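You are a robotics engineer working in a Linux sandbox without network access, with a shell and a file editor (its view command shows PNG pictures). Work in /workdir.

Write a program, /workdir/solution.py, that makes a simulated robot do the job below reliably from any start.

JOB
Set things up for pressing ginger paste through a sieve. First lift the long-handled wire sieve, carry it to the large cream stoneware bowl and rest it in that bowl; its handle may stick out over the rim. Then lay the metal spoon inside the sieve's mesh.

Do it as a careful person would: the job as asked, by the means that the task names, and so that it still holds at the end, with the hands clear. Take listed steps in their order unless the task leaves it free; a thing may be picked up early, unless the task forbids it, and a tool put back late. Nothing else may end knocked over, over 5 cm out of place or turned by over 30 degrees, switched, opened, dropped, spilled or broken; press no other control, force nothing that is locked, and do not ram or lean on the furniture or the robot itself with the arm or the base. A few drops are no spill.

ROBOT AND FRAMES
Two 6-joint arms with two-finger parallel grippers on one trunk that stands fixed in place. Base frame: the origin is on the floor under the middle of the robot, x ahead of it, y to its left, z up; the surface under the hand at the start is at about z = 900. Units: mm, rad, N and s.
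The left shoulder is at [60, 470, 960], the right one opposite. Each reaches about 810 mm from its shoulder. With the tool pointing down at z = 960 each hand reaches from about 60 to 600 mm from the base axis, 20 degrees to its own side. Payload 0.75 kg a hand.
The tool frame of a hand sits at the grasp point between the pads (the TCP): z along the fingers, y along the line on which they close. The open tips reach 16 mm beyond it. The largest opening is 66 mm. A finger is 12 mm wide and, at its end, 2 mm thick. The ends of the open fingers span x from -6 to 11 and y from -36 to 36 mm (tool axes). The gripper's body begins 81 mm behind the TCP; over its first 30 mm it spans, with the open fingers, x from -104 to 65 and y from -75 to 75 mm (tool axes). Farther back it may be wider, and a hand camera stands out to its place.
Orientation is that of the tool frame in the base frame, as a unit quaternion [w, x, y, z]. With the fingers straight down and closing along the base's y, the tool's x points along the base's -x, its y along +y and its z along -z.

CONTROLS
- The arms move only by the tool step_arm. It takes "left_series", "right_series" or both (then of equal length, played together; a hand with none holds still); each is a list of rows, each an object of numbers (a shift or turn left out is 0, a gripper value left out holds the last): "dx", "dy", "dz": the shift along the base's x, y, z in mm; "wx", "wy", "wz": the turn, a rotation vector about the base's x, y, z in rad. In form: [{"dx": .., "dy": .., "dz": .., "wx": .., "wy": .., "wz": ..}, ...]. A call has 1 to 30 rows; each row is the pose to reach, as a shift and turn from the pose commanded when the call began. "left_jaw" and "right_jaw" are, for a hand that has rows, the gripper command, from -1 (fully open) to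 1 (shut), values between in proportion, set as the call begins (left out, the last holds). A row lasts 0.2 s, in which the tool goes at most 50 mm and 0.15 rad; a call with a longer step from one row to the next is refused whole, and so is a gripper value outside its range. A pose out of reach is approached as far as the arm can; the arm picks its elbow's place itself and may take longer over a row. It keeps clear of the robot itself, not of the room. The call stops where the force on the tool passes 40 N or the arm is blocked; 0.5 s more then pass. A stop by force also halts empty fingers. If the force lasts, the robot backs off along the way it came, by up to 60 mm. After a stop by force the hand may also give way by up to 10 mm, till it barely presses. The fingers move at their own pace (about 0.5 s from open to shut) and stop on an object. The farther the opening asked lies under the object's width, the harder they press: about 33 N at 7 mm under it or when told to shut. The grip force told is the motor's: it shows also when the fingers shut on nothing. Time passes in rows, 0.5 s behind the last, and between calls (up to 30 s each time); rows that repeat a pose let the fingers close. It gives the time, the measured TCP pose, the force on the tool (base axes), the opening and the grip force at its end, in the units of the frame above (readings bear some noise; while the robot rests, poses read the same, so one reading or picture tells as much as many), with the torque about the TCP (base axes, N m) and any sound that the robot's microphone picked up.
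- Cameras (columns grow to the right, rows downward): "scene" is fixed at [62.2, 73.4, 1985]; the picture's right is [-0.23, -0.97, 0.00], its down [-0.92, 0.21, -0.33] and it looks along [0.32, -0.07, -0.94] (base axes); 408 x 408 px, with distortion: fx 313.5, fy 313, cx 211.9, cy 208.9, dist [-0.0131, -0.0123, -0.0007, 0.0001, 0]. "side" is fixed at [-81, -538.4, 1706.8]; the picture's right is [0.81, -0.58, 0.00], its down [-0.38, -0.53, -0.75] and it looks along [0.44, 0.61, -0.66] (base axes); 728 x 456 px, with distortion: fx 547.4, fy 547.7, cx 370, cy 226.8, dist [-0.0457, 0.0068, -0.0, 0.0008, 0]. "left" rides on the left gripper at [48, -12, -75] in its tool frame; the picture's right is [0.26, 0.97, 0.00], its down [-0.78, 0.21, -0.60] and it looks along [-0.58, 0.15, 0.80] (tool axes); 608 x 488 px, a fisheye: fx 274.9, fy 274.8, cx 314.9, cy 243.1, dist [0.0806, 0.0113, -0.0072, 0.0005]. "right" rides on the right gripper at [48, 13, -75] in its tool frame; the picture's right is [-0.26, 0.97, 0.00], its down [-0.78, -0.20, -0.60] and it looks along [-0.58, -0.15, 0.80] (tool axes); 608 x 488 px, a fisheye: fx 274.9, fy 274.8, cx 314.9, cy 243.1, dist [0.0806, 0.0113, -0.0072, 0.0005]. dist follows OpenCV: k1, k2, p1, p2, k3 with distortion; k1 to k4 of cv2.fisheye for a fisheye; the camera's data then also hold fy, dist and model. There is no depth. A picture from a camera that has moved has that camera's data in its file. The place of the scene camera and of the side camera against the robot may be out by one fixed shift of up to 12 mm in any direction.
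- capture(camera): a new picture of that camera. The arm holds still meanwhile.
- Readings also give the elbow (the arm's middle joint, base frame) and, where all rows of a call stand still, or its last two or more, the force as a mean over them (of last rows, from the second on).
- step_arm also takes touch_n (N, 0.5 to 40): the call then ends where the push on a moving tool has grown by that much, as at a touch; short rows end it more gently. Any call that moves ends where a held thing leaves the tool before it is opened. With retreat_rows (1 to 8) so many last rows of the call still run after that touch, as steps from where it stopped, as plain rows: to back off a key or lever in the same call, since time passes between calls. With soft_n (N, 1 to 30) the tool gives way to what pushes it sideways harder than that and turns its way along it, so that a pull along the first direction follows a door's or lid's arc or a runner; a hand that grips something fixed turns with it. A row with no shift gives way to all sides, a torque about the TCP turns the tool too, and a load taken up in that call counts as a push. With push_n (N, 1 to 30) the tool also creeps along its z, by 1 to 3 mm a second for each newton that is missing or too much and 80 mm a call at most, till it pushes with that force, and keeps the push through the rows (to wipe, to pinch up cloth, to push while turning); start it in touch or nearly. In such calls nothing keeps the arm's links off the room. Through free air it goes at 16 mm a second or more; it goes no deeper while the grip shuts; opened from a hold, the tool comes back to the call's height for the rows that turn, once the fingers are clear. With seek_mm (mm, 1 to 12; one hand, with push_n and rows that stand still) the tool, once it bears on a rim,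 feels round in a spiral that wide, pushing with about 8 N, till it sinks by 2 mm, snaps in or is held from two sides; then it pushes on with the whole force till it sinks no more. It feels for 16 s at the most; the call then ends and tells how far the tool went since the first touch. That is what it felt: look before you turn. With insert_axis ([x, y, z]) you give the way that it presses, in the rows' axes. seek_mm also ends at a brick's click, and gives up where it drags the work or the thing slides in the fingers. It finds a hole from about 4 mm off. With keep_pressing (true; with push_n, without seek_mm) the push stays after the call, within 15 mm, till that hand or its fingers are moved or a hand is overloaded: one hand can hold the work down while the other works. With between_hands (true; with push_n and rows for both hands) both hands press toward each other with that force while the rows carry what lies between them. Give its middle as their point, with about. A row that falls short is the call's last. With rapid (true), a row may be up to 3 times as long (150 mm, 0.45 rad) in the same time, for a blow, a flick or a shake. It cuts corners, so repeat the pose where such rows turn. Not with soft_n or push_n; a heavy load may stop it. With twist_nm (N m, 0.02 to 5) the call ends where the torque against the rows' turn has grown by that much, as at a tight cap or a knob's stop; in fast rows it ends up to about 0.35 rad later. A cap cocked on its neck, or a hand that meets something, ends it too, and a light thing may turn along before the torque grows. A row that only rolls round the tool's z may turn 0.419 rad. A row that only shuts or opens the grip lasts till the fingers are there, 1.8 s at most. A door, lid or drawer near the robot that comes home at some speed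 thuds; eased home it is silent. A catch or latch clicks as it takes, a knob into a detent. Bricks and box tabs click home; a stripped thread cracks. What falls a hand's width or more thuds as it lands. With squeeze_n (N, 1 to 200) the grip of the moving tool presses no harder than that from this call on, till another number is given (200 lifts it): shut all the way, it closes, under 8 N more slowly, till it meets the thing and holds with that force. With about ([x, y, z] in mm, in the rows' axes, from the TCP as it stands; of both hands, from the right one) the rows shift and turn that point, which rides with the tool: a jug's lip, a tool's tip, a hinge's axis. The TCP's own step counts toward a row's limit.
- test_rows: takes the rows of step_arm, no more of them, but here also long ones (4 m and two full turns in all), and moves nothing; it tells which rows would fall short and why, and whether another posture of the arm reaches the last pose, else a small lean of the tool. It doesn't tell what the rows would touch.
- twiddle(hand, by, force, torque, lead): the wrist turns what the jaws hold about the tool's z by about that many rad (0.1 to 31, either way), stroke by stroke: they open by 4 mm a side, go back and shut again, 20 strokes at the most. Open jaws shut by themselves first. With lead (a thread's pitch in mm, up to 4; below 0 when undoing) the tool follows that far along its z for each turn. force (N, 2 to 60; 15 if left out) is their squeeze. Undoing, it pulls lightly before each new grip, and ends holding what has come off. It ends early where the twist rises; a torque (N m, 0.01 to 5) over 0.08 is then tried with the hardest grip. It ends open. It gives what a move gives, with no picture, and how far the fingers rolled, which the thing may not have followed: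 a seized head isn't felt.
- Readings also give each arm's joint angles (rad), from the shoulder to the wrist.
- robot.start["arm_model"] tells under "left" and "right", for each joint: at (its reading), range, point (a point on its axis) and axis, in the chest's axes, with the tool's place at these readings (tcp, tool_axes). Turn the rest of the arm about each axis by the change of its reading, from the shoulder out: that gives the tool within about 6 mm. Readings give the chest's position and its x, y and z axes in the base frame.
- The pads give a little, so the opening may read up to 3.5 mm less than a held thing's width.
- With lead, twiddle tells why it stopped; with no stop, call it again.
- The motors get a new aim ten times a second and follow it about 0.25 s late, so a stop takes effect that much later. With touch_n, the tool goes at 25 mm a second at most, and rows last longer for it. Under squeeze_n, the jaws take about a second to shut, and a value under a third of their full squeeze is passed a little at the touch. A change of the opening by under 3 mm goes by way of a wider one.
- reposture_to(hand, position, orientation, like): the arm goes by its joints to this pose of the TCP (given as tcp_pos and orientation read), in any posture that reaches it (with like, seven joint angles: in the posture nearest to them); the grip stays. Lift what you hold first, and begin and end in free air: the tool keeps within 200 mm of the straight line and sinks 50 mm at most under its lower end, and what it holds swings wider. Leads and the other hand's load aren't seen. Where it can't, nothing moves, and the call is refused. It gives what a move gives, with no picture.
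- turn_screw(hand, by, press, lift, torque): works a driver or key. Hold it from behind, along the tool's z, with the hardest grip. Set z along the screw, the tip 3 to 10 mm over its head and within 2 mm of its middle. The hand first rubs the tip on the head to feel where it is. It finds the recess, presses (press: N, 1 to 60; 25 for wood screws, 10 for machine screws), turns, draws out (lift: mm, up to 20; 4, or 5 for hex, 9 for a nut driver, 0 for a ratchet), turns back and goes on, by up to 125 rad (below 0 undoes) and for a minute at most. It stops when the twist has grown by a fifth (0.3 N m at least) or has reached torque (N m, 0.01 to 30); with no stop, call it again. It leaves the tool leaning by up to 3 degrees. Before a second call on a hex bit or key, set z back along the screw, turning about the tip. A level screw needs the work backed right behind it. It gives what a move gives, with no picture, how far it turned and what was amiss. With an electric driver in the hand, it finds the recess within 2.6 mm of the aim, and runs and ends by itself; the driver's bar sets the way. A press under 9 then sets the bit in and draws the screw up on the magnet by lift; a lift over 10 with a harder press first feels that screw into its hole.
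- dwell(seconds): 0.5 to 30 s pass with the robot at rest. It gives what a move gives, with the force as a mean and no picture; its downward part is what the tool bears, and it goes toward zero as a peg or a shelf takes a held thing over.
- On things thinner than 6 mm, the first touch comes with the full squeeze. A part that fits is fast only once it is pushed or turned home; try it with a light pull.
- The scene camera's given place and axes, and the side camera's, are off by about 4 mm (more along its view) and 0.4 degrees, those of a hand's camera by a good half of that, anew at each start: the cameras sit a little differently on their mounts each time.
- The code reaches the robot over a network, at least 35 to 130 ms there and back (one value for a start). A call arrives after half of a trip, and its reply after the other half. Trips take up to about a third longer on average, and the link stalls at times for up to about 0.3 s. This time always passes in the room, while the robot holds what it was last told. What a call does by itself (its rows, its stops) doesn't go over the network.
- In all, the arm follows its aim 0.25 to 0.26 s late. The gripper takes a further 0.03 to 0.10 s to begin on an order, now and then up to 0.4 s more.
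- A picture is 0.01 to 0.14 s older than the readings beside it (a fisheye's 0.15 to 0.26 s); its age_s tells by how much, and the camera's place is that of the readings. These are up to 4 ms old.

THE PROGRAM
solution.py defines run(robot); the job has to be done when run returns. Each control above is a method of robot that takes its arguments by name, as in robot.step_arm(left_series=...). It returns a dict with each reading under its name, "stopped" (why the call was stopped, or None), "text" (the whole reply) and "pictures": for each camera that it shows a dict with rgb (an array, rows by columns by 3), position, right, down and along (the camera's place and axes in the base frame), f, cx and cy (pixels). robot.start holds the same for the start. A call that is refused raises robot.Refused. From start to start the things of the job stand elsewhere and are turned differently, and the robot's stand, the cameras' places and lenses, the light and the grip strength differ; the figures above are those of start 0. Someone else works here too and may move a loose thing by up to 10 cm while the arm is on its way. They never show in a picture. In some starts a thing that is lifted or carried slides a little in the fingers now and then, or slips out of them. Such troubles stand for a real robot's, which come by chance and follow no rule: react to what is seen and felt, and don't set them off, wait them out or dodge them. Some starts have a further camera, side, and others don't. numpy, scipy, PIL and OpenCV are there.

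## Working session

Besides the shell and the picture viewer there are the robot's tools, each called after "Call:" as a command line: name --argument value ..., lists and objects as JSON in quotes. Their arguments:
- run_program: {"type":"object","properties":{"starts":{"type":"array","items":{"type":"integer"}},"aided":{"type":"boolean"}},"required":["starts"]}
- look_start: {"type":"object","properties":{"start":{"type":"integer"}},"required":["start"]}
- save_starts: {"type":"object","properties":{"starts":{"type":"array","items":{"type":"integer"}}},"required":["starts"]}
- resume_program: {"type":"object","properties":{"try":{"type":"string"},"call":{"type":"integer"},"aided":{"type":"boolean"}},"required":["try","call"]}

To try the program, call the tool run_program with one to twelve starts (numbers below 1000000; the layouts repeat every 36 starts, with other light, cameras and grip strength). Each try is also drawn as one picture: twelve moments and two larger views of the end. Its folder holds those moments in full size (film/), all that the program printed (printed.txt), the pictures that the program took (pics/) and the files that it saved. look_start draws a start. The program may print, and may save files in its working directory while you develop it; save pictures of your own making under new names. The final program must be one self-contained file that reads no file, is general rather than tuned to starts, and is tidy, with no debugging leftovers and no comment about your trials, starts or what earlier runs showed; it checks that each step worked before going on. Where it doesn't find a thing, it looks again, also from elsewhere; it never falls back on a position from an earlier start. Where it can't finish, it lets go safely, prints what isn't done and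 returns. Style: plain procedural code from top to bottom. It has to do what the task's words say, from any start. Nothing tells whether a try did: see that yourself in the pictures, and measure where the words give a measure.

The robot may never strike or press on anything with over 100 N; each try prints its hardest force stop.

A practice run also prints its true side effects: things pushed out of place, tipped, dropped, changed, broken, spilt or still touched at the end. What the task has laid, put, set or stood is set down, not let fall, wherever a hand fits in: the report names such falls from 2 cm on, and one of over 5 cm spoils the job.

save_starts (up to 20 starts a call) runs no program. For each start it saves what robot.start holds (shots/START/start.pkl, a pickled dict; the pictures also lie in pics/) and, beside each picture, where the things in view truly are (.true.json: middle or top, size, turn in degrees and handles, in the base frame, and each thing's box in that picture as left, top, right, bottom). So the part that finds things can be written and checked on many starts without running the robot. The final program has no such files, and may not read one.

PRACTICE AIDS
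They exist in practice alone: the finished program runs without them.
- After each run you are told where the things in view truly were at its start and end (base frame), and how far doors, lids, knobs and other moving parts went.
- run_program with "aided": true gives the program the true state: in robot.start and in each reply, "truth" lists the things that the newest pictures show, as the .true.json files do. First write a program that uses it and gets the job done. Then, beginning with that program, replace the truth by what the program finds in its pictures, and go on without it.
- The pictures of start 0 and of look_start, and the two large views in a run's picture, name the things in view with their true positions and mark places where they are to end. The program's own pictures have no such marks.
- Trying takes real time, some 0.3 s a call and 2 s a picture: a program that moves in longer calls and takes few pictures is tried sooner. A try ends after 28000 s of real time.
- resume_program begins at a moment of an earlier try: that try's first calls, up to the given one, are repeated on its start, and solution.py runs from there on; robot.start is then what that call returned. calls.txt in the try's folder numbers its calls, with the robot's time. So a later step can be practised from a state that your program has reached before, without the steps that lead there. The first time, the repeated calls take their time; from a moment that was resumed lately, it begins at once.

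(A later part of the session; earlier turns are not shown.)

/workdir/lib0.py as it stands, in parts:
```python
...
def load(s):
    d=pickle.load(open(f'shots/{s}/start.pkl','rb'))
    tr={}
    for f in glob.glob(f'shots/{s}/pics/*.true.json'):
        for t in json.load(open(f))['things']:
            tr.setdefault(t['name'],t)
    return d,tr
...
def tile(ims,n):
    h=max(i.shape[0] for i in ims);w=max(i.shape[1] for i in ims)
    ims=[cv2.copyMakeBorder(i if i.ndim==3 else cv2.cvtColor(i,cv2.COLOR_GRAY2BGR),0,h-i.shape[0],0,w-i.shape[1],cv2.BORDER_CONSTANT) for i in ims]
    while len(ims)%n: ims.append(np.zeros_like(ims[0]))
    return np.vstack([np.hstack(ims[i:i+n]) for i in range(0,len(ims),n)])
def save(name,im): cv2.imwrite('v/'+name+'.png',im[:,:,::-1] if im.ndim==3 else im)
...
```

```bash
cd /workdir && cat lib0.py dev.py sheet.py t_shape.py t_scene.py; cat summary.txt; cat solution.py | tail -80
```

```text
import pickle, json, numpy as np, cv2, glob, os
def load(s):
    d=pickle.load(open(f'shots/{s}/start.pkl','rb'))
    tr={}
    for f in glob.glob(f'shots/{s}/pics/*.true.json'):
        for t in json.load(open(f))['things']:
            tr.setdefault(t['name'],t)
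    return d,tr
from scipy.spatial.transform import Rotation as Rot
def axes(c): return np.array([c['right'],c['down'],c['along']],float)
def project(c,P):
    P=np.asarray(P,float)
    q=(P-c['position'])@axes(c).T
    x,y,z=q[...,0],q[...,1],q[...,2]
    k=c['dist']
    if c['model']=='fisheye':
        r=np.hypot(x,y)+1e-9; t=np.arctan2(r,z); t2=t*t
        s=t*(1+t2*(k[0]+t2*(k[1]+t2*(k[2]+t2*k[3]))))/r
        u,v=x*s,y*s
    else:
        x=x/z;y=y/z;r2=x*x+y*y
        s=1+r2*(k[0]+r2*(k[1]+r2*k[4]))
        u=x*s+2*k[2]*x*y+k[3]*(r2+2*x*x); v=y*s+k[2]*(r2+2*y*y)+2*k[3]*x*y
    return np.stack([c['f']*u+c['cx'],c['fy']*v+c['cy']],-1)
def ray(c,uv):
    uv=np.asarray(uv,float); sh=uv.shape[:-1]; p=uv.reshape(-1,1,2)
    K=np.array([[c['f'],0,c['cx']],[0,c['fy'],c['cy']],[0,0,1]])
    k=np.array(c['dist'],float)
    if c['model']=='fisheye':
        x=(p[:,0,0]-c['cx'])/c['f'];y=(p[:,0,1]-c['cy'])/c['fy'];r=np.hypot(x,y)+1e-9;t=r.copy()
        for i in range(20):
            t2=t*t;t=r/(1+t2*(k[0]+t2*(k[1]+t2*(k[2]+t2*k[3]))))
        d=np.stack([x/r*np.sin(t),y/r*np.sin(t),np.cos(t)],-1)
    else:
        n=cv2.undistortPoints(p,K,k)[:,0]; d=np.c_[n,np.ones(len(n))]; d/=np.linalg.norm(d,axis=1)[:,None]
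    return (d@axes(c)).reshape(*sh,3)
def warp(c,P,im=None):
    uv=project(c,P).astype(np.float32)
    return cv2.remap(c['rgb'] if im is None else im,uv[...,0],uv[...,1],cv2.INTER_CUBIC)
def tile(ims,n):
    h=max(i.shape[0] for i in ims);w=max(i.shape[1] for i in ims)
    ims=[cv2.copyMakeBorder(i if i.ndim==3 else cv2.cvtColor(i,cv2.COLOR_GRAY2BGR),0,h-i.shape[0],0,w-i.shape[1],cv2.BORDER_CONSTANT) for i in ims]
    while len(ims)%n: ims.append(np.zeros_like(ims[0]))
    return np.vstack([np.hstack(ims[i:i+n]) for i in range(0,len(ims),n)])
def save(name,im): cv2.imwrite('v/'+name+'.png',im[:,:,::-1] if im.ndim==3 else im)
def loadpic(path):
    c=json.load(open(path[:-4]+'.json'))
    for k in ('position','right','down','along','dist'): c[k]=np.array(c[k],float)
    c['rgb']=cv2.imread(path)[:,:,::-1].copy()
    return c
import numpy as np, pickle
from scipy.spatial.transform import Rotation as Rot
np.set_printoptions(suppress=True, precision=1)
DOWN = Rot.from_quat([0, 1, 0, 0])
def ori(yaw, tilt, roll=0):
    return Rot.from_euler('ZYX', [yaw, -tilt, roll], degrees=True) * DOWN
def pose(r, hand):
    q = r[hand+'_orientation']
    return np.array(r[hand+'_tcp_pos'], float), Rot.from_quat([q[1], q[2], q[3], q[0]])
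class D:
    def __init__(s, robot):
        s.robot = robot; s.r = robot.start; s.tr = {}; s.upd(s.r)
    def upd(s, r):
        for t in r.get('truth', []): s.tr[t['name']] = t
    def rel(s, hand, d, w=(0,0,0), step=30, hold=2, **kw):
        d = np.array(d, float); w = np.array(w, float)
        n = int(max(np.ceil(np.linalg.norm(d) / step), np.ceil(np.linalg.norm(w) / 0.1), 1))
        n = min(n, 30 - hold)
        rows = [dict(zip(('dx','dy','dz','wx','wy','wz'), map(float, np.r_[d, w] * min(1, (i + 1) / n)))) for i in range(n + hold)]
        s.r = s.robot.step_arm(**{hand+'_series': rows}, **kw)
        return s.r
    def show(s, hand, tag=''):
        p, R = pose(s.r, hand)
        e = (R * DOWN.inv()).as_euler('ZYX', degrees=True) * [1, -1, 1]
        print(tag, 't', s.r['t'], p, e, 'F', np.array(s.r.get(hand+'_mean force', s.r[hand+'_force'])), 'T', s.r[hand+'_ft_torque'], 'w', s.r[hand+'_grip_width'], s.r[hand+'_grasp_force'], s.r['stopped'], [l for l in s.r['text'].split('\n') if 'sound' in l or 'heard' in l])
    def go(s, hand, p, R, passes=1, tag='go', **kw):
        for i in range(passes):
            mp, mR = pose(s.r, hand)
            s.rel(hand, np.array(p) - mp, (R * mR.inv()).as_rotvec(), **kw)
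        s.show(hand, tag)
    def jaw(s, hand, v, **kw):
        s.rel(hand, [0,0,0], hold=4, **{hand+'_jaw': v}, **kw); s.show(hand, 'jaw')
    def snap(s, *cams):
        for c in cams:
            r = s.robot.capture(camera=c); s.upd(r)
    def truth(s, *names):
        for n in names:
            t = s.tr[n]; print('   TRUE', n, t['centre'], t['yaw'], t['tilt'], t['foot_top_z'], t.get('handles'))
import sys
from lib0 import *
run,cam,n=sys.argv[1],sys.argv[2],int(sys.argv[3]); sc=float(sys.argv[4]) if len(sys.argv)>4 else 1
sel=sys.argv[5] if len(sys.argv)>5 else ':'
fs=sorted(f for c in cam.split(',') for f in glob.glob(f'runs/{run}*/pics/*_{c}.png'))
fs=eval(f'fs[{sel}]') if ':' in sel else [fs[int(i)] for i in sel.split(',')]
ims=[]
for f in fs:
    im=cv2.resize(cv2.imread(f)[:,:,::-1],None,fx=sc,fy=sc,interpolation=cv2.INTER_AREA).copy()
    cv2.putText(im,os.path.basename(f)[:-4],(5,18),0,0.55,(255,255,0),2); ims.append(im)
save('a',tile(ims,n))
from lib0 import *
import vision as V
from scipy.optimize import minimize
np.set_printoptions(suppress=True,precision=1,linewidth=150)
def sieve(p):
    R,zr,xk,yk,xe,ye,yr,hk,hw=p
    half=[(R-2,yr,0),(xk,yk,0),(xe-ye,ye,0)]+[(xe-ye+ye*np.sin(a),ye*np.cos(a),0) for a in np.linspace(.4,np.pi/2,4)]
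    half=np.array(half); wire=np.r_[half,half[-2::-1]*[1,-1,1]]
    hook=[(-R,hw,0),(-hk+6,hw,0),(-hk,hw-6,0),(-hk,-hw+6,0),(-hk+6,-hw,0),(-R,-hw,0)]
    def ln(c,n):
        c=np.array(c,float);L=np.linalg.norm(np.diff(c,axis=0),axis=1).sum();return V.line(c,L/n)
    return np.r_[ln(V.ring(R,z=zr),72),ln(wire,70),ln(hook,8)]
p0=np.array([87,0,120,9.3,237,12.2,19,106,15.])
def draw(c,model,pose,sc=1):
    im=cv2.resize(c['rgb'],None,fx=sc,fy=sc,interpolation=cv2.INTER_CUBIC).copy()
    u,v=V.project(c,V.turns(pose)[0].apply(model[:,:3])+pose[:3])
    for a,b,w in zip(u,v,model[:,6]+model[:,7]): cv2.circle(im,(int((a+.5)*sc),int((b+.5)*sc)),1,(0,255,0) if w>0 else (255,0,0),-1)
    return im
if __name__=='__main__':
    views=[]
    for s in [2,10,15,18,22,35,3,11,4,9,23,26]:
        d,tr=load(s);m=np.array(tr['sieve']['centre'])
        views.append((d['pictures']['scene'],np.array([m[0],m[1]+63,980,-90,-6.3,0]),0))
    for f in ['003_start2/pics/002','003_start2/pics/005','003_start2/pics/009','003_start2/pics/013','003_start2/pics/017','004_start2/pics/019','004_start2/pics/022','004_start2/pics/009']:
        views.append((loadpic(f'runs/{f}_right.png'),np.array([400,-117,980,-90,-6.3,0.]),1))
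    M=sieve(p0);F=[];P=[]
    for c,pose,hand in views:
        fld=V.edge_field(c,(cv2.erode((cv2.GaussianBlur(c['rgb'].max(2),(0,0),2)>45).astype(np.uint8),np.ones((9,9)))>0) if hand else None)
        g=V.grid(np.arange(-32,33,4),np.arange(-32,33,4),[-10,0,10] if hand else [0],np.arange(-9,10,3),[0],[0])+pose
        b=g[V.scores(c,V.blurred(c,fld,pose,3),M,g).argmax()]
        q,sc=V.refine(c,fld,M,b,[4,4,5,2,2,2] if hand else [4,4,0,2,0,0],blurs=(3,2,1))
        F.append(V.blurred(c,fld,pose,1));P.append(q);print(hand,q-pose,'%.2f'%sc)
    p=p0.copy()
    for it in range(2):
        def f(x):
            n=len(p0);M=sieve(x)
            return -sum(V.refine(c,fl,M,q,np.array([1,1,1.5,.7,.7,.7])*(1 if h else np.array([1,1,0,1,0,0])),blurs=(0.3,))[1] for (c,_,h),fl,q in zip(views,F,P))
        for i in range(len(p)):
            ds=np.array([-2,-1,0,1,2])*(0.5 if i in(3,5) else 1.2)
            vals=[f(p+np.eye(len(p))[i]*dd) for dd in ds]
            p[i]+=ds[np.argmin(vals)]
        print(p,min(vals))
        P=[V.refine(c,fl,sieve(p),q,np.array([2,2,2.5,1,1,1])*(1 if h else np.array([1,1,0,1,0,0])),blurs=(1,0.3,))[0] for (c,_,h),fl,q in zip(views,F,P)]
    for (c,pose,h),q in zip(views,P):
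        if h: print(q-pose)
    save('a',tile([draw(c,sieve(p),q) for (c,_,h),q in zip(views,P) if h][1:7],3))
from lib0 import *
import vision as V, time, sys
from multiprocessing import Pool
np.set_printoptions(suppress=True,precision=0,linewidth=170)
cv2.setNumThreads(1)
camn=sys.argv[1]
def wrap(a): return (a+180)%360-180
def rep(fits,t,yaw):
    p,s=fits[0];e=p[:2]-t[:2]
    o=[f[1] for f in fits if np.linalg.norm(f[0][:2]-t[:2])>30]
    ye=wrap(p[3]-yaw) if yaw is not None else 0
    return '%s[%4.0f %4.0f %4.0f] %.2f/%.2f'%('!!' if np.linalg.norm(e)>30 or abs(ye)>10 else '  ',*e,ye,s,max(o+[0]))
def one(s):
    d,tr=load(s);c=d['pictures'][camn];t0=time.time();f=V.edge_field(c)
    m=np.array(tr['sieve']['centre']);y=np.radians(tr['sieve']['yaw']);m[:2]-=63*np.array([np.cos(y),np.sin(y)])
    fs=V.find_sieve(c,f)
    return '%3d'%s+rep(V.find_bowl(c,f),np.array(tr['stoneware mixing bowl']['centre']),None)+rep(fs,m,tr['sieve']['yaw'])+' %3.0f'%fs[0][0][4]+rep(V.find_spoon(c,f),np.array(tr['spoon']['centre']),tr['spoon']['yaw'])+' %.1fs'%(time.time()-t0)
S=eval(sys.argv[2])
for l in Pool(2).map(one,S): print(l)
0 ['scene', 'right', 'left', 'side'] [  62.2   73.4 1985. ] (408, 408, 3) 313.5 [300.3, 470.3, 1157.6] [300.6, -470.5, 1158.0] [-0.0, 0.1, 960.2]
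     sieve [339.0, -202.0, 946.0] [347.0, 170.0, 93.0] -87.0 0 [900.0, 993.0] [[344.0, -310.0, 961.0]]
     stonew [357.0, 147.0, 962.0] [260.0, 256.0, 125.0] -174.0 0 [900.0, 1025.0] None
     spoon [587.0, -62.0, 909.0] [189.0, 39.0, 18.0] 19.0 0 [900.0, 918.0] [[562.0, -71.0, 908.0]]
1 ['scene', 'right', 'left', 'side'] [ 411.4  -71.2 2026.8] (408, 408, 3) 509.0 [300.3, 470.4, 1158.4] [276.5, -221.7, 1212.3] [-0.0, 0.1, 959.7]
     sieve [350.0, -230.0, 946.0] [347.0, 170.0, 93.0] -90.0 0 [900.0, 993.0] [[350.0, -338.0, 961.0]]
     stonew [400.0, 70.0, 962.0] [260.0, 256.0, 125.0] -90.0 0 [900.0, 1025.0] None
     spoon [579.0, -81.0, 909.0] [189.0, 39.0, 18.0] -94.0 0 [900.0, 918.0] [[581.0, -55.0, 908.0]]
2 ['scene', 'right', 'left', 'side'] [ 353.7   76.4 2044.2] (408, 408, 3) 556.6 [300.5, 469.9, 1158.2] [300.0, -470.0, 1158.4] [-0.0, -0.1, 959.9]
     sieve [400.0, -180.0, 946.0] [347.0, 170.0, 93.0] -90.0 0 [900.0, 993.0] [[400.0, -288.0, 961.0]]
     stonew [450.0, 120.0, 962.0] [260.0, 256.0, 125.0] -90.0 0 [900.0, 1025.0] None
     spoon [569.0, -116.0, 909.0] [189.0, 39.0, 18.0] 63.0 0 [900.0, 918.0] [[557.0, -140.0, 908.0]]
3 ['scene', 'right', 'left', 'side'] [ 601.4 -338.2 1996.9] (408, 408, 3) 419.8 [278.6, 219.0, 1212.6] [300.6, -470.3, 1158.5] [-0.1, -0.0, 959.9]
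     sieve [450.0, -30.0, 946.0] [347.0, 170.0, 93.0] -90.0 0 [900.0, 993.0] [[450.0, -138.0, 961.0]]
     stonew [450.0, 309.0, 962.0] [260.0, 256.0, 125.0] -83.0 0 [900.0, 1025.0] None
     spoon [630.0, 70.0, 909.0] [189.0, 39.0, 18.0] 0.0 0 [900.0, 918.0] [[604.0, 70.0, 908.0]]
4 ['scene', 'right', 'left', 'side'] [ 451.9  154.9 2023.6] (408, 408, 3) 487.0 [299.7, 469.8, 1158.3] [262.9, -237.8, 1212.8] [0.2, 0.1, 960.0]
     sieve [350.0, -230.0, 946.0] [347.0, 170.0, 93.0] -90.0 0 [900.0, 993.0] [[350.0, -338.0, 961.0]]
     stonew [367.0, 115.0, 962.0] [260.0, 256.0, 125.0] 172.0 0 [900.0, 1025.0] None
     spoon [515.0, -140.0, 909.0] [189.0, 39.0, 18.0] -74.0 0 [900.0, 918.0] [[508.0, -115.0, 908.0]]
5 ['scene', 'right', 'left', 'side'] [ 490.6  132.1 2018.9] (408, 408, 3) 529.9 [300.4, 469.6, 1158.0] [282.5, -213.3, 1212.5] [0.2, 0.1, 960.1]
     sieve [350.0, -230.0, 946.0] [347.0, 170.0, 93.0] -90.0 0 [900.0, 993.0] [[350.0, -338.0, 961.0]]
     stonew [400.0, 70.0, 962.0] [260.0, 256.0, 125.0] -90.0 0 [900.0, 1025.0] None
     spoon [582.0, -112.0, 909.0] [189.0, 39.0, 18.0] 180.0 0 [900.0, 918.0] [[608.0, -112.0, 908.0]]
6 ['scene', 'right', 'left', 'side'] [ 336.3  194.4 2034.4] (408, 408, 3) 556.6 [300.2, 469.8, 1158.0] [264.4, -236.1, 1212.7] [-0.1, 0.1, 960.0]
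     sieve [400.0, -280.0, 946.0] [347.0, 170.0, 93.0] -90.0 0 [900.0, 993.0] [[400.0, -388.0, 961.0]]
     stonew [450.0, 20.0, 962.0] [260.0, 256.0, 125.0] -90.0 0 [900.0, 1025.0] None
     spoon [647.0, -118.0, 909.0] [189.0, 39.0, 18.0] 85.0 0 [900.0, 918.0] [[645.0, -144.0, 908.0]]
7 ['scene', 'right', 'left', 'side'] [ 490.3  185.9 2011.6] (408, 408, 3) 470.1 [300.6, 469.7, 1158.2] [297.5, -192.6, 1212.2] [-0.0, 0.1, 960.1]
     sieve [350.0, -230.0, 946.0] [347.0, 170.0, 93.0] -90.0 0 [900.0, 993.0] [[350.0, -338.0, 961.0]]
     stonew [360.0, 114.0, 962.0] [260.0, 256.0, 125.0] -86.0 0 [900.0, 1025.0] None
     spoon [585.0, -90.0, 909.0] [189.0, 39.0, 18.0] -75.0 0 [900.0, 918.0] [[578.0, -65.0, 908.0]]
8 ['scene', 'right', 'left', 'side'] [ 316.3  101.6 2027.6] (408, 408, 3) 486.3 [300.0, 470.5, 1158.3] [293.0, -200.9, 1212.7] [-0.0, 0.1, 960.0]
     sieve [350.0, -230.0, 946.0] [347.0, 170.0, 93.0] -90.0 0 [900.0, 993.0] [[350.0, -338.0, 961.0]]
     stonew [375.0, 138.0, 962.0] [260.0, 256.0, 125.0] 83.0 0 [900.0, 1025.0] None
     spoon [592.0, -68.0, 909.0] [189.0, 39.0, 18.0] 78.0 0 [900.0, 918.0] [[587.0, -94.0, 908.0]]
9 ['scene', 'right', 'left', 'side'] [ 470.7  257.6 2014.6] (408, 408, 3) 530.1 [300.4, 470.1, 1158.1] [277.9, -313.0, 1237.8] [-0.2, -0.0, 959.9]
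     sieve [350.0, -280.0, 946.0] [347.0, 170.0, 93.0] -90.0 0 [900.0, 993.0] [[350.0, -388.0, 961.0]]
     stonew [400.0, 20.0, 962.0] [260.0, 256.0, 125.0] -90.0 0 [900.0, 1025.0] None
     spoon [588.0, -164.0, 909.0] [189.0, 39.0, 18.0] 179.0 0 [900.0, 918.0] [[614.0, -165.0, 908.0]]
10 ['scene', 'right', 'left', 'side'] [ 346.8 -220.  2013.1] (408, 408, 3) 482.1 [300.5, 470.4, 1158.2] [300.4, -469.9, 1158.2] [0.2, -0.2, 960.0]
     sieve [350.0, -130.0, 946.0] [347.0, 170.0, 93.0] -90.0 0 [900.0, 993.0] [[350.0, -238.0, 961.0]]
     stonew [400.0, 170.0, 962.0] [260.0, 256.0, 125.0] -90.0 0 [900.0, 1025.0] None
     spoon [509.0, -68.0, 909.0] [189.0, 39.0, 18.0] 110.0 0 [900.0, 918.0] [[518.0, -93.0, 908.0]]
11 ['scene', 'right', 'left', 'side'] [ 463.6  151.8 2025.2] (408, 408, 3) 477.1 [299.9, 469.8, 1157.9] [289.2, -204.4, 1212.5] [-0.1, 0.1, 959.8]
     sieve [400.0, -230.0, 946.0] [347.0, 170.0, 93.0] -90.0 0 [900.0, 993.0] [[400.0, -338.0, 961.0]]
     stonew [406.0, 114.0, 962.0] [260.0, 256.0, 125.0] -87.0 0 [900.0, 1025.0] None
     spoon [580.0, -130.0, 909.0] [189.0, 39.0, 18.0] 0.0 0 [900.0, 918.0] [[554.0, -130.0, 908.0]]
12 ['scene', 'right', 'left', 'side'] [ 419.   195.1 2013.5] (408, 408, 3) 469.5 [300.0, 470.3, 1158.1] [277.7, -220.9, 1212.1] [-0.2, -0.0, 960.0]
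     sieve [350.0, -230.0, 946.0] [347.0, 170.0, 93.0] -90.0 0 [900.0, 993.0] [[350.0, -338.0, 961.0]]
     stonew [380.0, 134.0, 962.0] [260.0, 256.0, 125.0] 94.0 0 [900.0, 1025.0] None
     spoon [605.0, -70.0, 909.0] [189.0, 39.0, 18.0] -169.0 0 [900.0, 918.0] [[631.0, -65.0, 908.0]]
13 ['scene', 'right', 'left', 'side'] [ 368.6  105.1 2036.8] (408, 408, 3) 495.8 [300.7, 470.2, 1158.1] [289.5, -204.9, 1212.2] [-0.1, -0.1, 960.1]
     sieve [350.0, -230.0, 946.0] [347.0, 170.0, 93.0] -90.0 0 [900.0, 993.0] [[350.0, -338.0, 961.0]]
     stonew [360.0, 117.0, 962.0] [260.0, 256.0, 125.0] -177.0 0 [900.0, 1025.0] None
     spoon [493.0, -162.0, 909.0] [189.0, 39.0, 18.0] 100.0 0 [900.0, 918.0] [[498.0, -188.0, 908.0]]
14 ['scene', 'right', 'left', 'side'] [ 421.7  -32.3 2001. ] (408, 408, 3) 476.4 [300.8, 470.0, 1157.6] [293.8, -198.8, 1212.3] [0.1, 0.1, 960.1]
     sieve [400.0, -180.0, 946.0] [347.0, 170.0, 93.0] -90.0 0 [900.0, 993.0] [[400.0, -288.0, 961.0]]
     stonew [450.0, 120.0, 962.0] [260.0, 256.0, 125.0] -90.0 0 [900.0, 1025.0] None
     spoon [642.0, -52.0, 909.0] [189.0, 39.0, 18.0] 5.0 0 [900.0, 918.0] [[616.0, -54.0, 908.0]]
15 ['scene', 'right', 'left', 'side'] [ 305.4  276.9 2011.8] (408, 408, 3) 531.6 [300.5, 469.6, 1158.2] [300.5, -470.5, 1158.0] [0.1, -0.2, 960.0]
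     sieve [400.0, -180.0, 946.0] [347.0, 170.0, 93.0] -90.0 0 [900.0, 993.0] [[400.0, -288.0, 961.0]]
     stonew [408.0, 153.0, 962.0] [260.0, 256.0, 125.0] 91.0 0 [900.0, 1025.0] None
     spoon [646.0, 28.0, 909.0] [189.0, 39.0, 18.0] 155.0 0 [900.0, 918.0] [[670.0, 17.0, 908.0]]
16 ['scene', 'right', 'left', 'side'] [ 251.7   47.8 2032.2] (408, 408, 3) 529.9 [300.0, 469.4, 1158.2] [290.8, -203.6, 1212.2] [0.1, 0.1, 960.1]
     sieve [350.0, -230.0, 946.0] [347.0, 170.0, 93.0] -90.0 0 [900.0, 993.0] [[350.0, -338.0, 961.0]]
     stonew [400.0, 70.0, 962.0] [260.0, 256.0, 125.0] -90.0 0 [900.0, 1025.0] None
     spoon [561.0, -98.0, 909.0] [189.0, 39.0, 18.0] 90.0 0 [900.0, 918.0] [[561.0, -124.0, 908.0]]
17 ['scene', 'right', 'left', 'side'] [ 296.3  190.2 2038. ] (408, 408, 3) 556.6 [300.4, 470.3, 1158.0] [299.3, -293.2, 1213.0] [-0.0, 0.1, 959.9]
     sieve [350.0, -280.0, 946.0] [347.0, 170.0, 93.0] -90.0 0 [900.0, 993.0] [[350.0, -388.0, 961.0]]
     stonew [400.0, 20.0, 962.0] [260.0, 256.0, 125.0] -90.0 0 [900.0, 1025.0] None
     spoon [571.0, -145.0, 909.0] [189.0, 39.0, 18.0] -95.0 0 [900.0, 918.0] [[573.0, -119.0, 908.0]]
18 ['scene', 'right', 'left', 'side'] [ 523.8  245.1 2014. ] (408, 408, 3) 514.3 [300.4, 469.5, 1157.9] [300.6, -470.2, 1158.2] [-0.1, 0.0, 960.1]
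     sieve [400.0, -180.0, 946.0] [347.0, 170.0, 93.0] -90.0 0 [900.0, 993.0] [[400.0, -288.0, 961.0]]
     stonew [421.0, 150.0, 962.0] [260.0, 256.0, 125.0] 88.0 0 [900.0, 1025.0] None
     spoon [580.0, -80.0, 909.0] [189.0, 39.0, 18.0] 0.0 0 [900.0, 918.0] [[554.0, -80.0, 908.0]]
19 ['scene', 'right', 'left', 'side'] [  83.    57.6 2003.5] (408, 408, 3) 314.4 [300.3, 469.7, 1158.3] [300.5, -469.5, 1158.4] [0.0, 0.0, 959.9]
     sieve [350.0, -130.0, 946.0] [347.0, 170.0, 93.0] -90.0 0 [900.0, 993.0] [[350.0, -238.0, 961.0]]
     stonew [362.0, 195.0, 962.0] [260.0, 256.0, 125.0] 90.0 0 [900.0, 1025.0] None
     spoon [567.0, 47.0, 909.0] [189.0, 39.0, 18.0] -90.0 0 [900.0, 918.0] [[567.0, 73.0, 908.0]]
20 ['scene', 'right', 'left', 'side'] [ 401.7   77.8 2031.5] (408, 408, 3) 541.9 [300.1, 470.3, 1158.3] [297.1, -194.0, 1212.9] [0.2, -0.0, 959.9]
     sieve [350.0, -230.0, 946.0] [347.0, 170.0, 93.0] -90.0 0 [900.0, 993.0] [[350.0, -338.0, 961.0]]
     stonew [400.0, 70.0, 962.0] [260.0, 256.0, 125.0] -90.0 0 [900.0, 1025.0] None
     spoon [579.0, -65.0, 909.0] [189.0, 39.0, 18.0] -93.0 0 [900.0, 918.0] [[580.0, -39.0, 908.0]]
21 ['scene', 'right', 'left', 'side'] [ 375.1 -180.8 2033.6] (408, 408, 3) 456.5 [300.4, 470.6, 1158.1] [291.3, -301.1, 1213.3] [0.1, 0.0, 959.8]
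     sieve [350.0, -280.0, 946.0] [347.0, 170.0, 93.0] -90.0 0 [900.0, 993.0] [[350.0, -388.0, 961.0]]
     stonew [400.0, 20.0, 962.0] [260.0, 256.0, 125.0] -90.0 0 [900.0, 1025.0] None
     spoon [577.0, -157.0, 909.0] [189.0, 39.0, 18.0] 173.0 0 [900.0, 918.0] [[603.0, -160.0, 908.0]]
22 ['scene', 'right', 'left', 'side'] [ 222.6   -9.9 2030.8] (408, 408, 3) 519.7 [300.4, 470.3, 1158.1] [300.3, -470.3, 1158.3] [0.1, 0.1, 959.8]
     sieve [350.0, -130.0, 946.0] [347.0, 170.0, 93.0] -90.0 0 [900.0, 993.0] [[350.0, -238.0, 961.0]]
     stonew [400.0, 170.0, 962.0] [260.0, 256.0, 125.0] -90.0 0 [900.0, 1025.0] None
     spoon [641.0, 9.0, 909.0] [189.0, 39.0, 18.0] 163.0 0 [900.0, 918.0] [[666.0, 1.0, 908.0]]
23 ['scene', 'right', 'left', 'side'] [ 410.   337.1 1993.9] (408, 408, 3) 502.5 [300.6, 469.9, 1158.4] [263.9, -236.3, 1212.8] [-0.1, 0.1, 960.0]
     sieve [350.0, -280.0, 946.0] [347.0, 170.0, 93.0] -90.0 0 [900.0, 993.0] [[350.0, -388.0, 961.0]]
     stonew [365.0, 59.0, 962.0] [260.0, 256.0, 125.0] 173.0 0 [900.0, 1025.0] None
     spoon [582.0, -157.0, 909.0] [189.0, 39.0, 18.0] 2.0 0 [900.0, 918.0] [[556.0, -158.0, 908.0]]
24 ['scene', 'right', 'left', 'side'] [  39.7   49.2 1989.8] (408, 408, 3) 311.4 [300.5, 470.5, 1157.5] [300.3, -469.7, 1158.4] [-0.2, -0.1, 959.8]
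     sieve [350.0, -130.0, 946.0] [347.0, 170.0, 93.0] -90.0 0 [900.0, 993.0] [[350.0, -238.0, 961.0]]
     stonew [400.0, 170.0, 962.0] [260.0, 256.0, 125.0] -90.0 0 [900.0, 1025.0] None
     spoon [516.0, -69.0, 909.0] [189.0, 39.0, 18.0] 60.0 0 [900.0, 918.0] [[503.0, -92.0, 908.0]]
25 ['scene', 'right', 'left', 'side'] [ 265.5  -99.7 2016.7] (408, 408, 3) 468.8 [300.3, 470.2, 1158.1] [282.2, -213.8, 1212.5] [0.0, -0.1, 960.0]
     sieve [350.0, -230.0, 946.0] [347.0, 170.0, 93.0] -90.0 0 [900.0, 993.0] [[350.0, -338.0, 961.0]]
     stonew [375.0, 95.0, 962.0] [260.0, 256.0, 125.0] -93.0 0 [900.0, 1025.0] None
     spoon [530.0, -130.0, 909.0] [189.0, 39.0, 18.0] 0.0 0 [900.0, 918.0] [[504.0, -130.0, 908.0]]
26 ['scene', 'right', 'left', 'side'] [ 529.   345.4 1967.7] (408, 408, 3) 517.6 [300.3, 470.3, 1158.4] [268.8, -230.9, 1212.3] [0.0, 0.1, 960.0]
     sieve [400.0, -230.0, 946.0] [347.0, 170.0, 93.0] -90.0 0 [900.0, 993.0] [[400.0, -338.0, 961.0]]
     stonew [427.0, 95.0, 962.0] [260.0, 256.0, 125.0] 179.0 0 [900.0, 1025.0] None
     spoon [580.0, -130.0, 909.0] [189.0, 39.0, 18.0] 0.0 0 [900.0, 918.0] [[554.0, -130.0, 908.0]]
27 ['scene', 'right', 'left', 'side'] [ 210.7  327.6 1973.9] (408, 408, 3) 556.6 [300.6, 469.9, 1158.4] [300.0, -188.9, 1211.8] [0.0, 0.1, 959.9]
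     sieve [350.0, -230.0, 946.0] [347.0, 170.0, 93.0] -90.0 0 [900.0, 993.0] [[350.0, -338.0, 961.0]]
     stonew [400.0, 70.0, 962.0] [260.0, 256.0, 125.0] -90.0 0 [900.0, 1025.0] None
     spoon [568.0, -80.0, 909.0] [189.0, 39.0, 18.0] 87.0 0 [900.0, 918.0] [[567.0, -106.0, 908.0]]
28 ['scene', 'right', 'left', 'side'] [ 641.4 -194.7 1998.4] (408, 408, 3) 372.8 [300.1, 470.4, 1158.3] [300.3, -470.1, 1158.5] [0.1, -0.1, 959.9]
     sieve [400.0, -80.0, 946.0] [347.0, 170.0, 93.0] -90.0 0 [900.0, 993.0] [[400.0, -188.0, 961.0]]
     stonew [450.0, 220.0, 962.0] [260.0, 256.0, 125.0] -90.0 0 [900.0, 1025.0] None
     spoon [635.0, 99.0, 909.0] [189.0, 39.0, 18.0] -87.0 0 [900.0, 918.0] [[634.0, 125.0, 908.0]]
29 ['scene', 'right', 'left', 'side'] [ 533.3  -83.8 1990.4] (408, 408, 3) 421.5 [300.5, 469.7, 1158.1] [300.3, -189.0, 1211.0] [0.1, -0.1, 960.1]
     sieve [400.0, -180.0, 946.0] [347.0, 170.0, 93.0] -90.0 0 [900.0, 993.0] [[400.0, -288.0, 961.0]]
     stonew [399.0, 145.0, 962.0] [260.0, 256.0, 125.0] 176.0 0 [900.0, 1025.0] None
     spoon [580.0, -80.0, 909.0] [189.0, 39.0, 18.0] 0.0 0 [900.0, 918.0] [[554.0, -80.0, 908.0]]
30 ['scene', 'right', 'left', 'side'] [ 218.8  164.4 2038.7] (408, 408, 3) 525.9 [300.9, 469.6, 1158.1] [297.7, -294.1, 1212.7] [-0.0, 0.0, 960.0]
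     sieve [350.0, -280.0, 946.0] [347.0, 170.0, 93.0] -90.0 0 [900.0, 993.0] [[350.0, -388.0, 961.0]]
     stonew [353.0, 84.0, 962.0] [260.0, 256.0, 125.0] -1.0 0 [900.0, 1025.0] None
     spoon [531.0, -207.0, 909.0] [189.0, 39.0, 18.0] 104.0 0 [900.0, 918.0] [[537.0, -233.0, 908.0]]
31 ['scene', 'right', 'left', 'side'] [  76.9  100.8 1981.2] (408, 408, 3) 390.0 [300.4, 470.2, 1158.1] [269.2, -231.2, 1212.5] [-0.0, 0.1, 960.0]
     sieve [350.0, -230.0, 946.0] [347.0, 170.0, 93.0] -90.0 0 [900.0, 993.0] [[350.0, -338.0, 961.0]]
     stonew [400.0, 70.0, 962.0] [260.0, 256.0, 125.0] -90.0 0 [900.0, 1025.0] None
     spoon [598.0, -80.0, 909.0] [189.0, 39.0, 18.0] -84.0 0 [900.0, 918.0] [[595.0, -54.0, 908.0]]
32 ['scene', 'right', 'left', 'side'] [ 494.3   68.4 2023.9] (408, 408, 3) 438.4 [300.6, 470.0, 1158.1] [264.3, -236.4, 1213.3] [0.0, -0.1, 959.9]
     sieve [350.0, -230.0, 946.0] [347.0, 170.0, 93.0] -90.0 0 [900.0, 993.0] [[350.0, -338.0, 961.0]]
     stonew [368.0, 149.0, 962.0] [260.0, 256.0, 125.0] -100.0 0 [900.0, 1025.0] None
     spoon [522.0, -118.0, 909.0] [189.0, 39.0, 18.0] -93.0 0 [900.0, 918.0] [[523.0, -92.0, 908.0]]
33 ['scene', 'right', 'left', 'side'] [ 438.6   27.2 2030.5] (408, 408, 3) 416.5 [300.3, 469.9, 1158.1] [270.3, -229.6, 1212.7] [0.0, -0.1, 960.0]
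     sieve [350.0, -230.0, 946.0] [347.0, 170.0, 93.0] -90.0 0 [900.0, 993.0] [[350.0, -338.0, 961.0]]
     stonew [364.0, 175.0, 962.0] [260.0, 256.0, 125.0] 180.0 0 [900.0, 1025.0] None
     spoon [541.0, -101.0, 909.0] [189.0, 39.0, 18.0] -135.0 0 [900.0, 918.0] [[560.0, -83.0, 908.0]]
34 ['scene', 'right', 'left', 'side'] [  95.8   41.2 2008.9] (408, 408, 3) 363.1 [300.1, 470.3, 1158.3] [297.2, -295.2, 1213.5] [-0.0, -0.0, 959.9]
     sieve [350.0, -230.0, 946.0] [347.0, 170.0, 93.0] -90.0 0 [900.0, 993.0] [[350.0, -338.0, 961.0]]
     stonew [351.0, 88.0, 962.0] [260.0, 256.0, 125.0] -90.0 0 [900.0, 1025.0] None
     spoon [528.0, -118.0, 909.0] [189.0, 39.0, 18.0] -92.0 0 [900.0, 918.0] [[529.0, -92.0, 908.0]]
35 ['scene', 'right', 'left', 'side'] [ 440.   165.4 2036.7] (408, 408, 3) 525.8 [300.4, 470.0, 1157.9] [300.5, -470.3, 1157.8] [-0.0, 0.0, 959.9]
     sieve [400.0, -80.0, 946.0] [347.0, 170.0, 93.0] -90.0 0 [900.0, 993.0] [[400.0, -188.0, 961.0]]
     stonew [418.0, 252.0, 962.0] [260.0, 256.0, 125.0] -84.0 0 [900.0, 1025.0] None
     spoon [580.0, 20.0, 909.0] [189.0, 39.0, 18.0] 0.0 0 [900.0, 918.0] [[554.0, 20.0, 908.0]]
import numpy as np, pickle
from scipy.spatial.transform import Rotation as Rot
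np.set_printoptions(suppress=True, precision=1)
DOWN = Rot.from_quat([0, 1, 0, 0])
def ori(yaw, tilt, roll=0):
    return Rot.from_euler('ZYX', [yaw, -tilt, roll], degrees=True) * DOWN
def pose(r, hand):
    q = r[hand+'_orientation']
    return np.array(r[hand+'_tcp_pos'], float), Rot.from_quat([q[1], q[2], q[3], q[0]])
class D:
    def __init__(s, robot):
        s.robot = robot; s.r = robot.start; s.tr = {}; s.upd(s.r)
    def upd(s, r):
        for t in r.get('truth', []): s.tr[t['name']] = t
    def rel(s, hand, d, w=(0,0,0), step=30, hold=2, **kw):
        d = np.array(d, float); w = np.array(w, float)
        n = int(max(np.ceil(np.linalg.norm(d) / step), np.ceil(np.linalg.norm(w) / 0.1), 1))
        n = min(n, 30 - hold)
        rows = [dict(zip(('dx','dy','dz','wx','wy','wz'), map(float, np.r_[d, w] * min(1, (i + 1) / n)))) for i in range(n + hold)]
        s.r = s.robot.step_arm(**{hand+'_series': rows}, **kw)
        return s.r
    def show(s, hand, tag=''):
        p, R = pose(s.r, hand)
        e = (R * DOWN.inv()).as_euler('ZYX', degrees=True) * [1, -1, 1]
        print(tag, 't', s.r['t'], p, e, 'F', np.array(s.r.get(hand+'_mean force', s.r[hand+'_force'])), 'T', s.r[hand+'_ft_torque'], 'w', s.r[hand+'_grip_width'], s.r[hand+'_grasp_force'], s.r['stopped'], [l for l in s.r['text'].split('\n') if 'sound' in l or 'heard' in l])
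    def go(s, hand, p, R, passes=1, tag='go', **kw):
        for i in range(passes):
            mp, mR = pose(s.r, hand)
            s.rel(hand, np.array(p) - mp, (R * mR.inv()).as_rotvec(), **kw)
        s.show(hand, tag)
    def jaw(s, hand, v, **kw):
        s.rel(hand, [0,0,0], hold=4, **{hand+'_jaw': v}, **kw); s.show(hand, 'jaw')
    def snap(s, *cams):
        for c in cams:
            r = s.robot.capture(camera=c); s.upd(r)
    def truth(s, *names):
        for n in names:
            t = s.tr[n]; print('   TRUE', n, t['centre'], t['yaw'], t['tilt'], t['foot_top_z'], t.get('handles'))
def run(robot):
    d = D(robot); h = 'right'
    def state():
        d.snap('right'); s = d.tr['sieve']
        m = np.array(s['centre']); hp = np.array(s['handles'][0])
        v = hp - m
        pitch = np.degrees(np.arctan2(v[2], np.hypot(v[0], v[1]))) - 7.9 - 6.3
        return hp, s['yaw'], pitch
    d.go(h, [370, -290, 1160], ori(80, 10))
    for xs, th, dz in [(140, 10, 0), (140, 10, -10), (140, 10, 8), (140, 35, 0), (140, 35, -10), (170, 15, 0), (170, 15, -10), (108, 10, 0), (125, 25, -4)]:
        hp, yaw, pitch = state()
        u = np.array([np.cos(np.radians(yaw)) * np.cos(np.radians(pitch)), np.sin(np.radians(yaw)) * np.cos(np.radians(pitch)), np.sin(np.radians(pitch))])
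        R = ori(yaw + 180, th)
        g = hp + (xs - 171) * u - R.apply([0, 0, 1]) * dz
        print('=== xs', xs, 'th', th, 'dz', dz, 'pitch %.1f' % pitch, yaw, hp)
        d.go(h, g + [0, -10, 60], R, 1, right_jaw=-0.6, squeeze_n=200)
        d.go(h, g, R, 2, step=15)
        d.jaw(h, 1)
        p0 = state()[2]
        d.rel(h, [0, 0, 45], step=15)
        out = [p0, state()[2]]
        for sq in (200, 24, 18, 13, 9, 5):
            d.rel(h, [0, 0, 0], hold=6, right_jaw=1, squeeze_n=sq)
            out.append(state()[2]); print('RES   F %.0f pitch %.1f' % (d.r['right_grasp_force'], out[-1]), d.r['right_grip_width'])
            if out[-1] - out[1] > 6: break
        print('RES', xs, th, dz, np.array(out))
        d.rel(h, [0, 0, 0], hold=2, right_jaw=1, squeeze_n=3)
        d.go(h, g + [0, 0, 2], R, 2, step=8)
        d.jaw(h, -0.6, squeeze_n=200)
        d.rel(h, [0, -10, 70], step=15)
```

View /workdir/start0/pics/000_side.png

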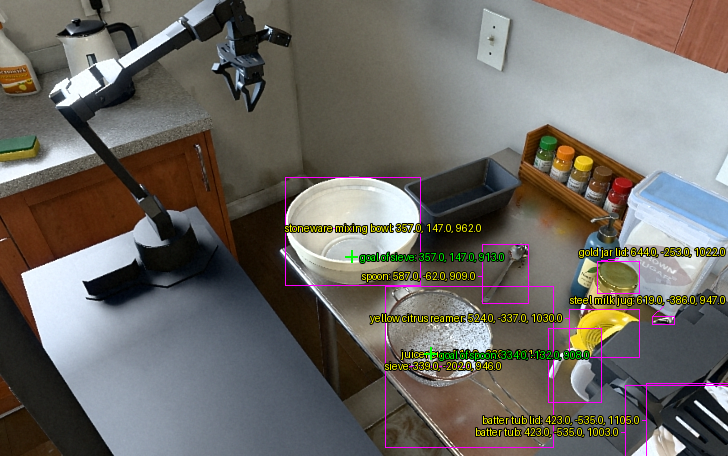

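```bash
cd /workdir && python -c "
from lib0 import *
ims=[load(s)[0]['pictures']['scene']['rgb'] for s in [0,1,2,3,6,9,14,15,22,28,30,33]]
save('a',tile(ims,4))
d,tr=load(0)
print(d.keys()); print(json.dumps(d['arm_model'],default=lambda x:x.tolist())[:2500])
print(open(glob.glob('shots/0/pics/*scene.true.json')[0]).read()[:2500])
"
```

```text
dict_keys(['stopped', 'text', 't', 'left_tcp_pos', 'left_orientation', 'left_force', 'left_ft_torque', 'left_grip_width', 'left_grasp_force', 'left_joint angles', 'left_elbow', 'right_tcp_pos', 'right_orientation', 'right_force', 'right_ft_torque', 'right_grip_width', 'right_grasp_force', 'right_joint angles', 'right_elbow', 'chest position', 'chest axes', 'pictures', 'arm_model'])
{"left": {"at": [-0.00209, -0.3351, 0.0, 1.58581, 0.00087, 1.90136, -0.00314], "range": [[-3.05433, 3.05433], [-1.81514, 1.22173], [0.0, 0.0], [0.03491, 3.10669], [-3.05433, 3.05433], [-1.8326, 2.19911], [-3.05433, 3.05433]], "point": [[60.0, 470.0, -48.0], [60.0, 470.0, 0.0], [60.0, 470.0, 0.0], [17.6, 469.9, 302.9], [207.4, 470.3, 365.8], [302.3, 470.5, 397.3], [301.3, 470.4, 292.6]], "axis": [[0.0, 0.0, -1.0], [-0.0021, 1.0, 0.0], [0.0, 0.0, 0.0], [-0.0021, 1.0, 0.0], [-0.9492, -0.002, -0.3147], [-0.0018, 1.0, -0.0008], [0.0105, 0.0009, 0.9999]], "slides": [false, false, false, false, false, false, false], "tcp": [300.3, 470.3, 197.6], "tool_axes": [[-1.0, 0.0006, 0.0097], [0.0006, 1.0, -0.0009], [-0.0097, -0.0009, -1.0]]}, "right": {"at": [-0.00175, -0.33545, 0.0, 1.58424, -0.00087, 1.90101, -0.00314], "range": [[-3.05433, 3.05433], [-1.81514, 1.22173], [0.0, 0.0], [0.03491, 3.10669], [-3.05433, 3.05433], [-1.8326, 2.19911], [-3.05433, 3.05433]], "point": [[60.0, -470.0, -48.1], [60.0, -470.0, 0.0], [60.0, -470.0, 0.0], [17.5, -469.9, 302.9], [207.2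, -470.2, 366.2], [302.0, -470.4, 397.9], [301.2, -470.5, 293.1]], "axis": [[0.0, 0.0, 1.0], [0.0017, 1.0, 0.0], [0.0, 0.0, 0.0], [0.0017, 1.0, 0.0], [0.9486, -0.0016, 0.3166], [0.002, 1.0, -0.0008], [-0.0082, -0.0008, -1.0]], "slides": [false, false, false, false, false, false, false], "tcp": [300.5, -470.6, 198.1], "tool_axes": [[-1.0, -0.0005, 0.0074], [-0.0005, 1.0, -0.0008], [-0.0074, -0.0008, -1.0]]}}
{"time_s": 0.0, "things": [{"name": "sieve", "centre": [339.0, -202.0, 946.0], "size": [347.0, 170.0, 93.0], "yaw": -87.0, "tilt": 0, "foot_top_z": [900.0, 993.0], "handles": [[344.0, -310.0, 961.0]], "box": [225, 194, 320, 244]}, {"name": "stoneware mixing bowl", "centre": [357.0, 147.0, 962.0], "size": [260.0, 256.0, 125.0], "yaw": -174.0, "tilt": 0, "foot_top_z": [900.0, 1025.0], "box": [129, 189, 210, 268]}, {"name": "spoon", "centre": [587.0, -62.0, 909.0], "size": [189.0, 39.0, 18.0], "yaw": 19.0, "tilt": 0, "foot_top_z": [900.0, 918.0], "handles": [[562.0, -71.0, 908.0]], "box": [203, 147, 231, 187]}, {"name": "batter tub lid", "centre": [423.0, -535.0, 1105.0], "size": [180.0, 180.0, 7.0], "yaw": -90.0, "tilt": 0, "foot_top_z": [1102.0, 1108.0], "box": [345, 130, 392, 179]}, {"name": "batter tub", "centre": [423.0, -535.0, 1003.0], "size": [203.0, 173.0, 206.0], "yaw": -90.0, "tilt": 0, "foot_top_z": [900.0, 1106.0], "box": [328, 131, 400, 200]}, {"name": "yellow citrus reamer", "centre": [524.0, -337.0, 1030.0], "size": [123.0, 128.0, 50.0], "yaw": -90.0, "tilt": 0, "foot_top_z": [1004.0, 1055.0], "box": [280, 136, 316, 170]}, {"name": "juicer cup", "centre": [516.0, -336.0, 961.0], "size": [121.0, 140.0, 121.0], "yaw": -90.0, "tilt": 0, "foot_top_z": [900.0, 1021.0], "box": [279, 144, 309, 183]}, {"name": "spare tub lid", "centre": [577.0, -709.0, 1107.0], "size":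 [201.0, 195.0, 7.0], "yaw": -90.0, "tilt": 0, "foot_top_z": [1104.0, 1110.0], "box": [376, 81, 427, 130]}, {"name": "spare tub", "centre": [577.0, -712.0, 1004.0], "size": [188.0, 218.0, 208.0], "yaw": -90.0, "tilt": 0, "foot_top_z": [900.0, 1108.0], "box": [357, 82, 427, 154]}, {"name": "steel milk jug", "centre": [619.0, -386.0, 947.0], "size": [120.0, 89.0, 94.0], "yaw": -150.0, "tilt": 0, "foot_top_z": [900.0, 994.0], "box": [282, 120, 311, 149]}, {"name": "gold jar lid", "centre": [644.0, -253.0, 1022.0], "size": [69.0, 69.0, 11.0], "yaw": -70.0, "tilt": 0, "foot_top_z": [1017.0, 1028.0], "box": [256, 119, 275, 137]}]}
```

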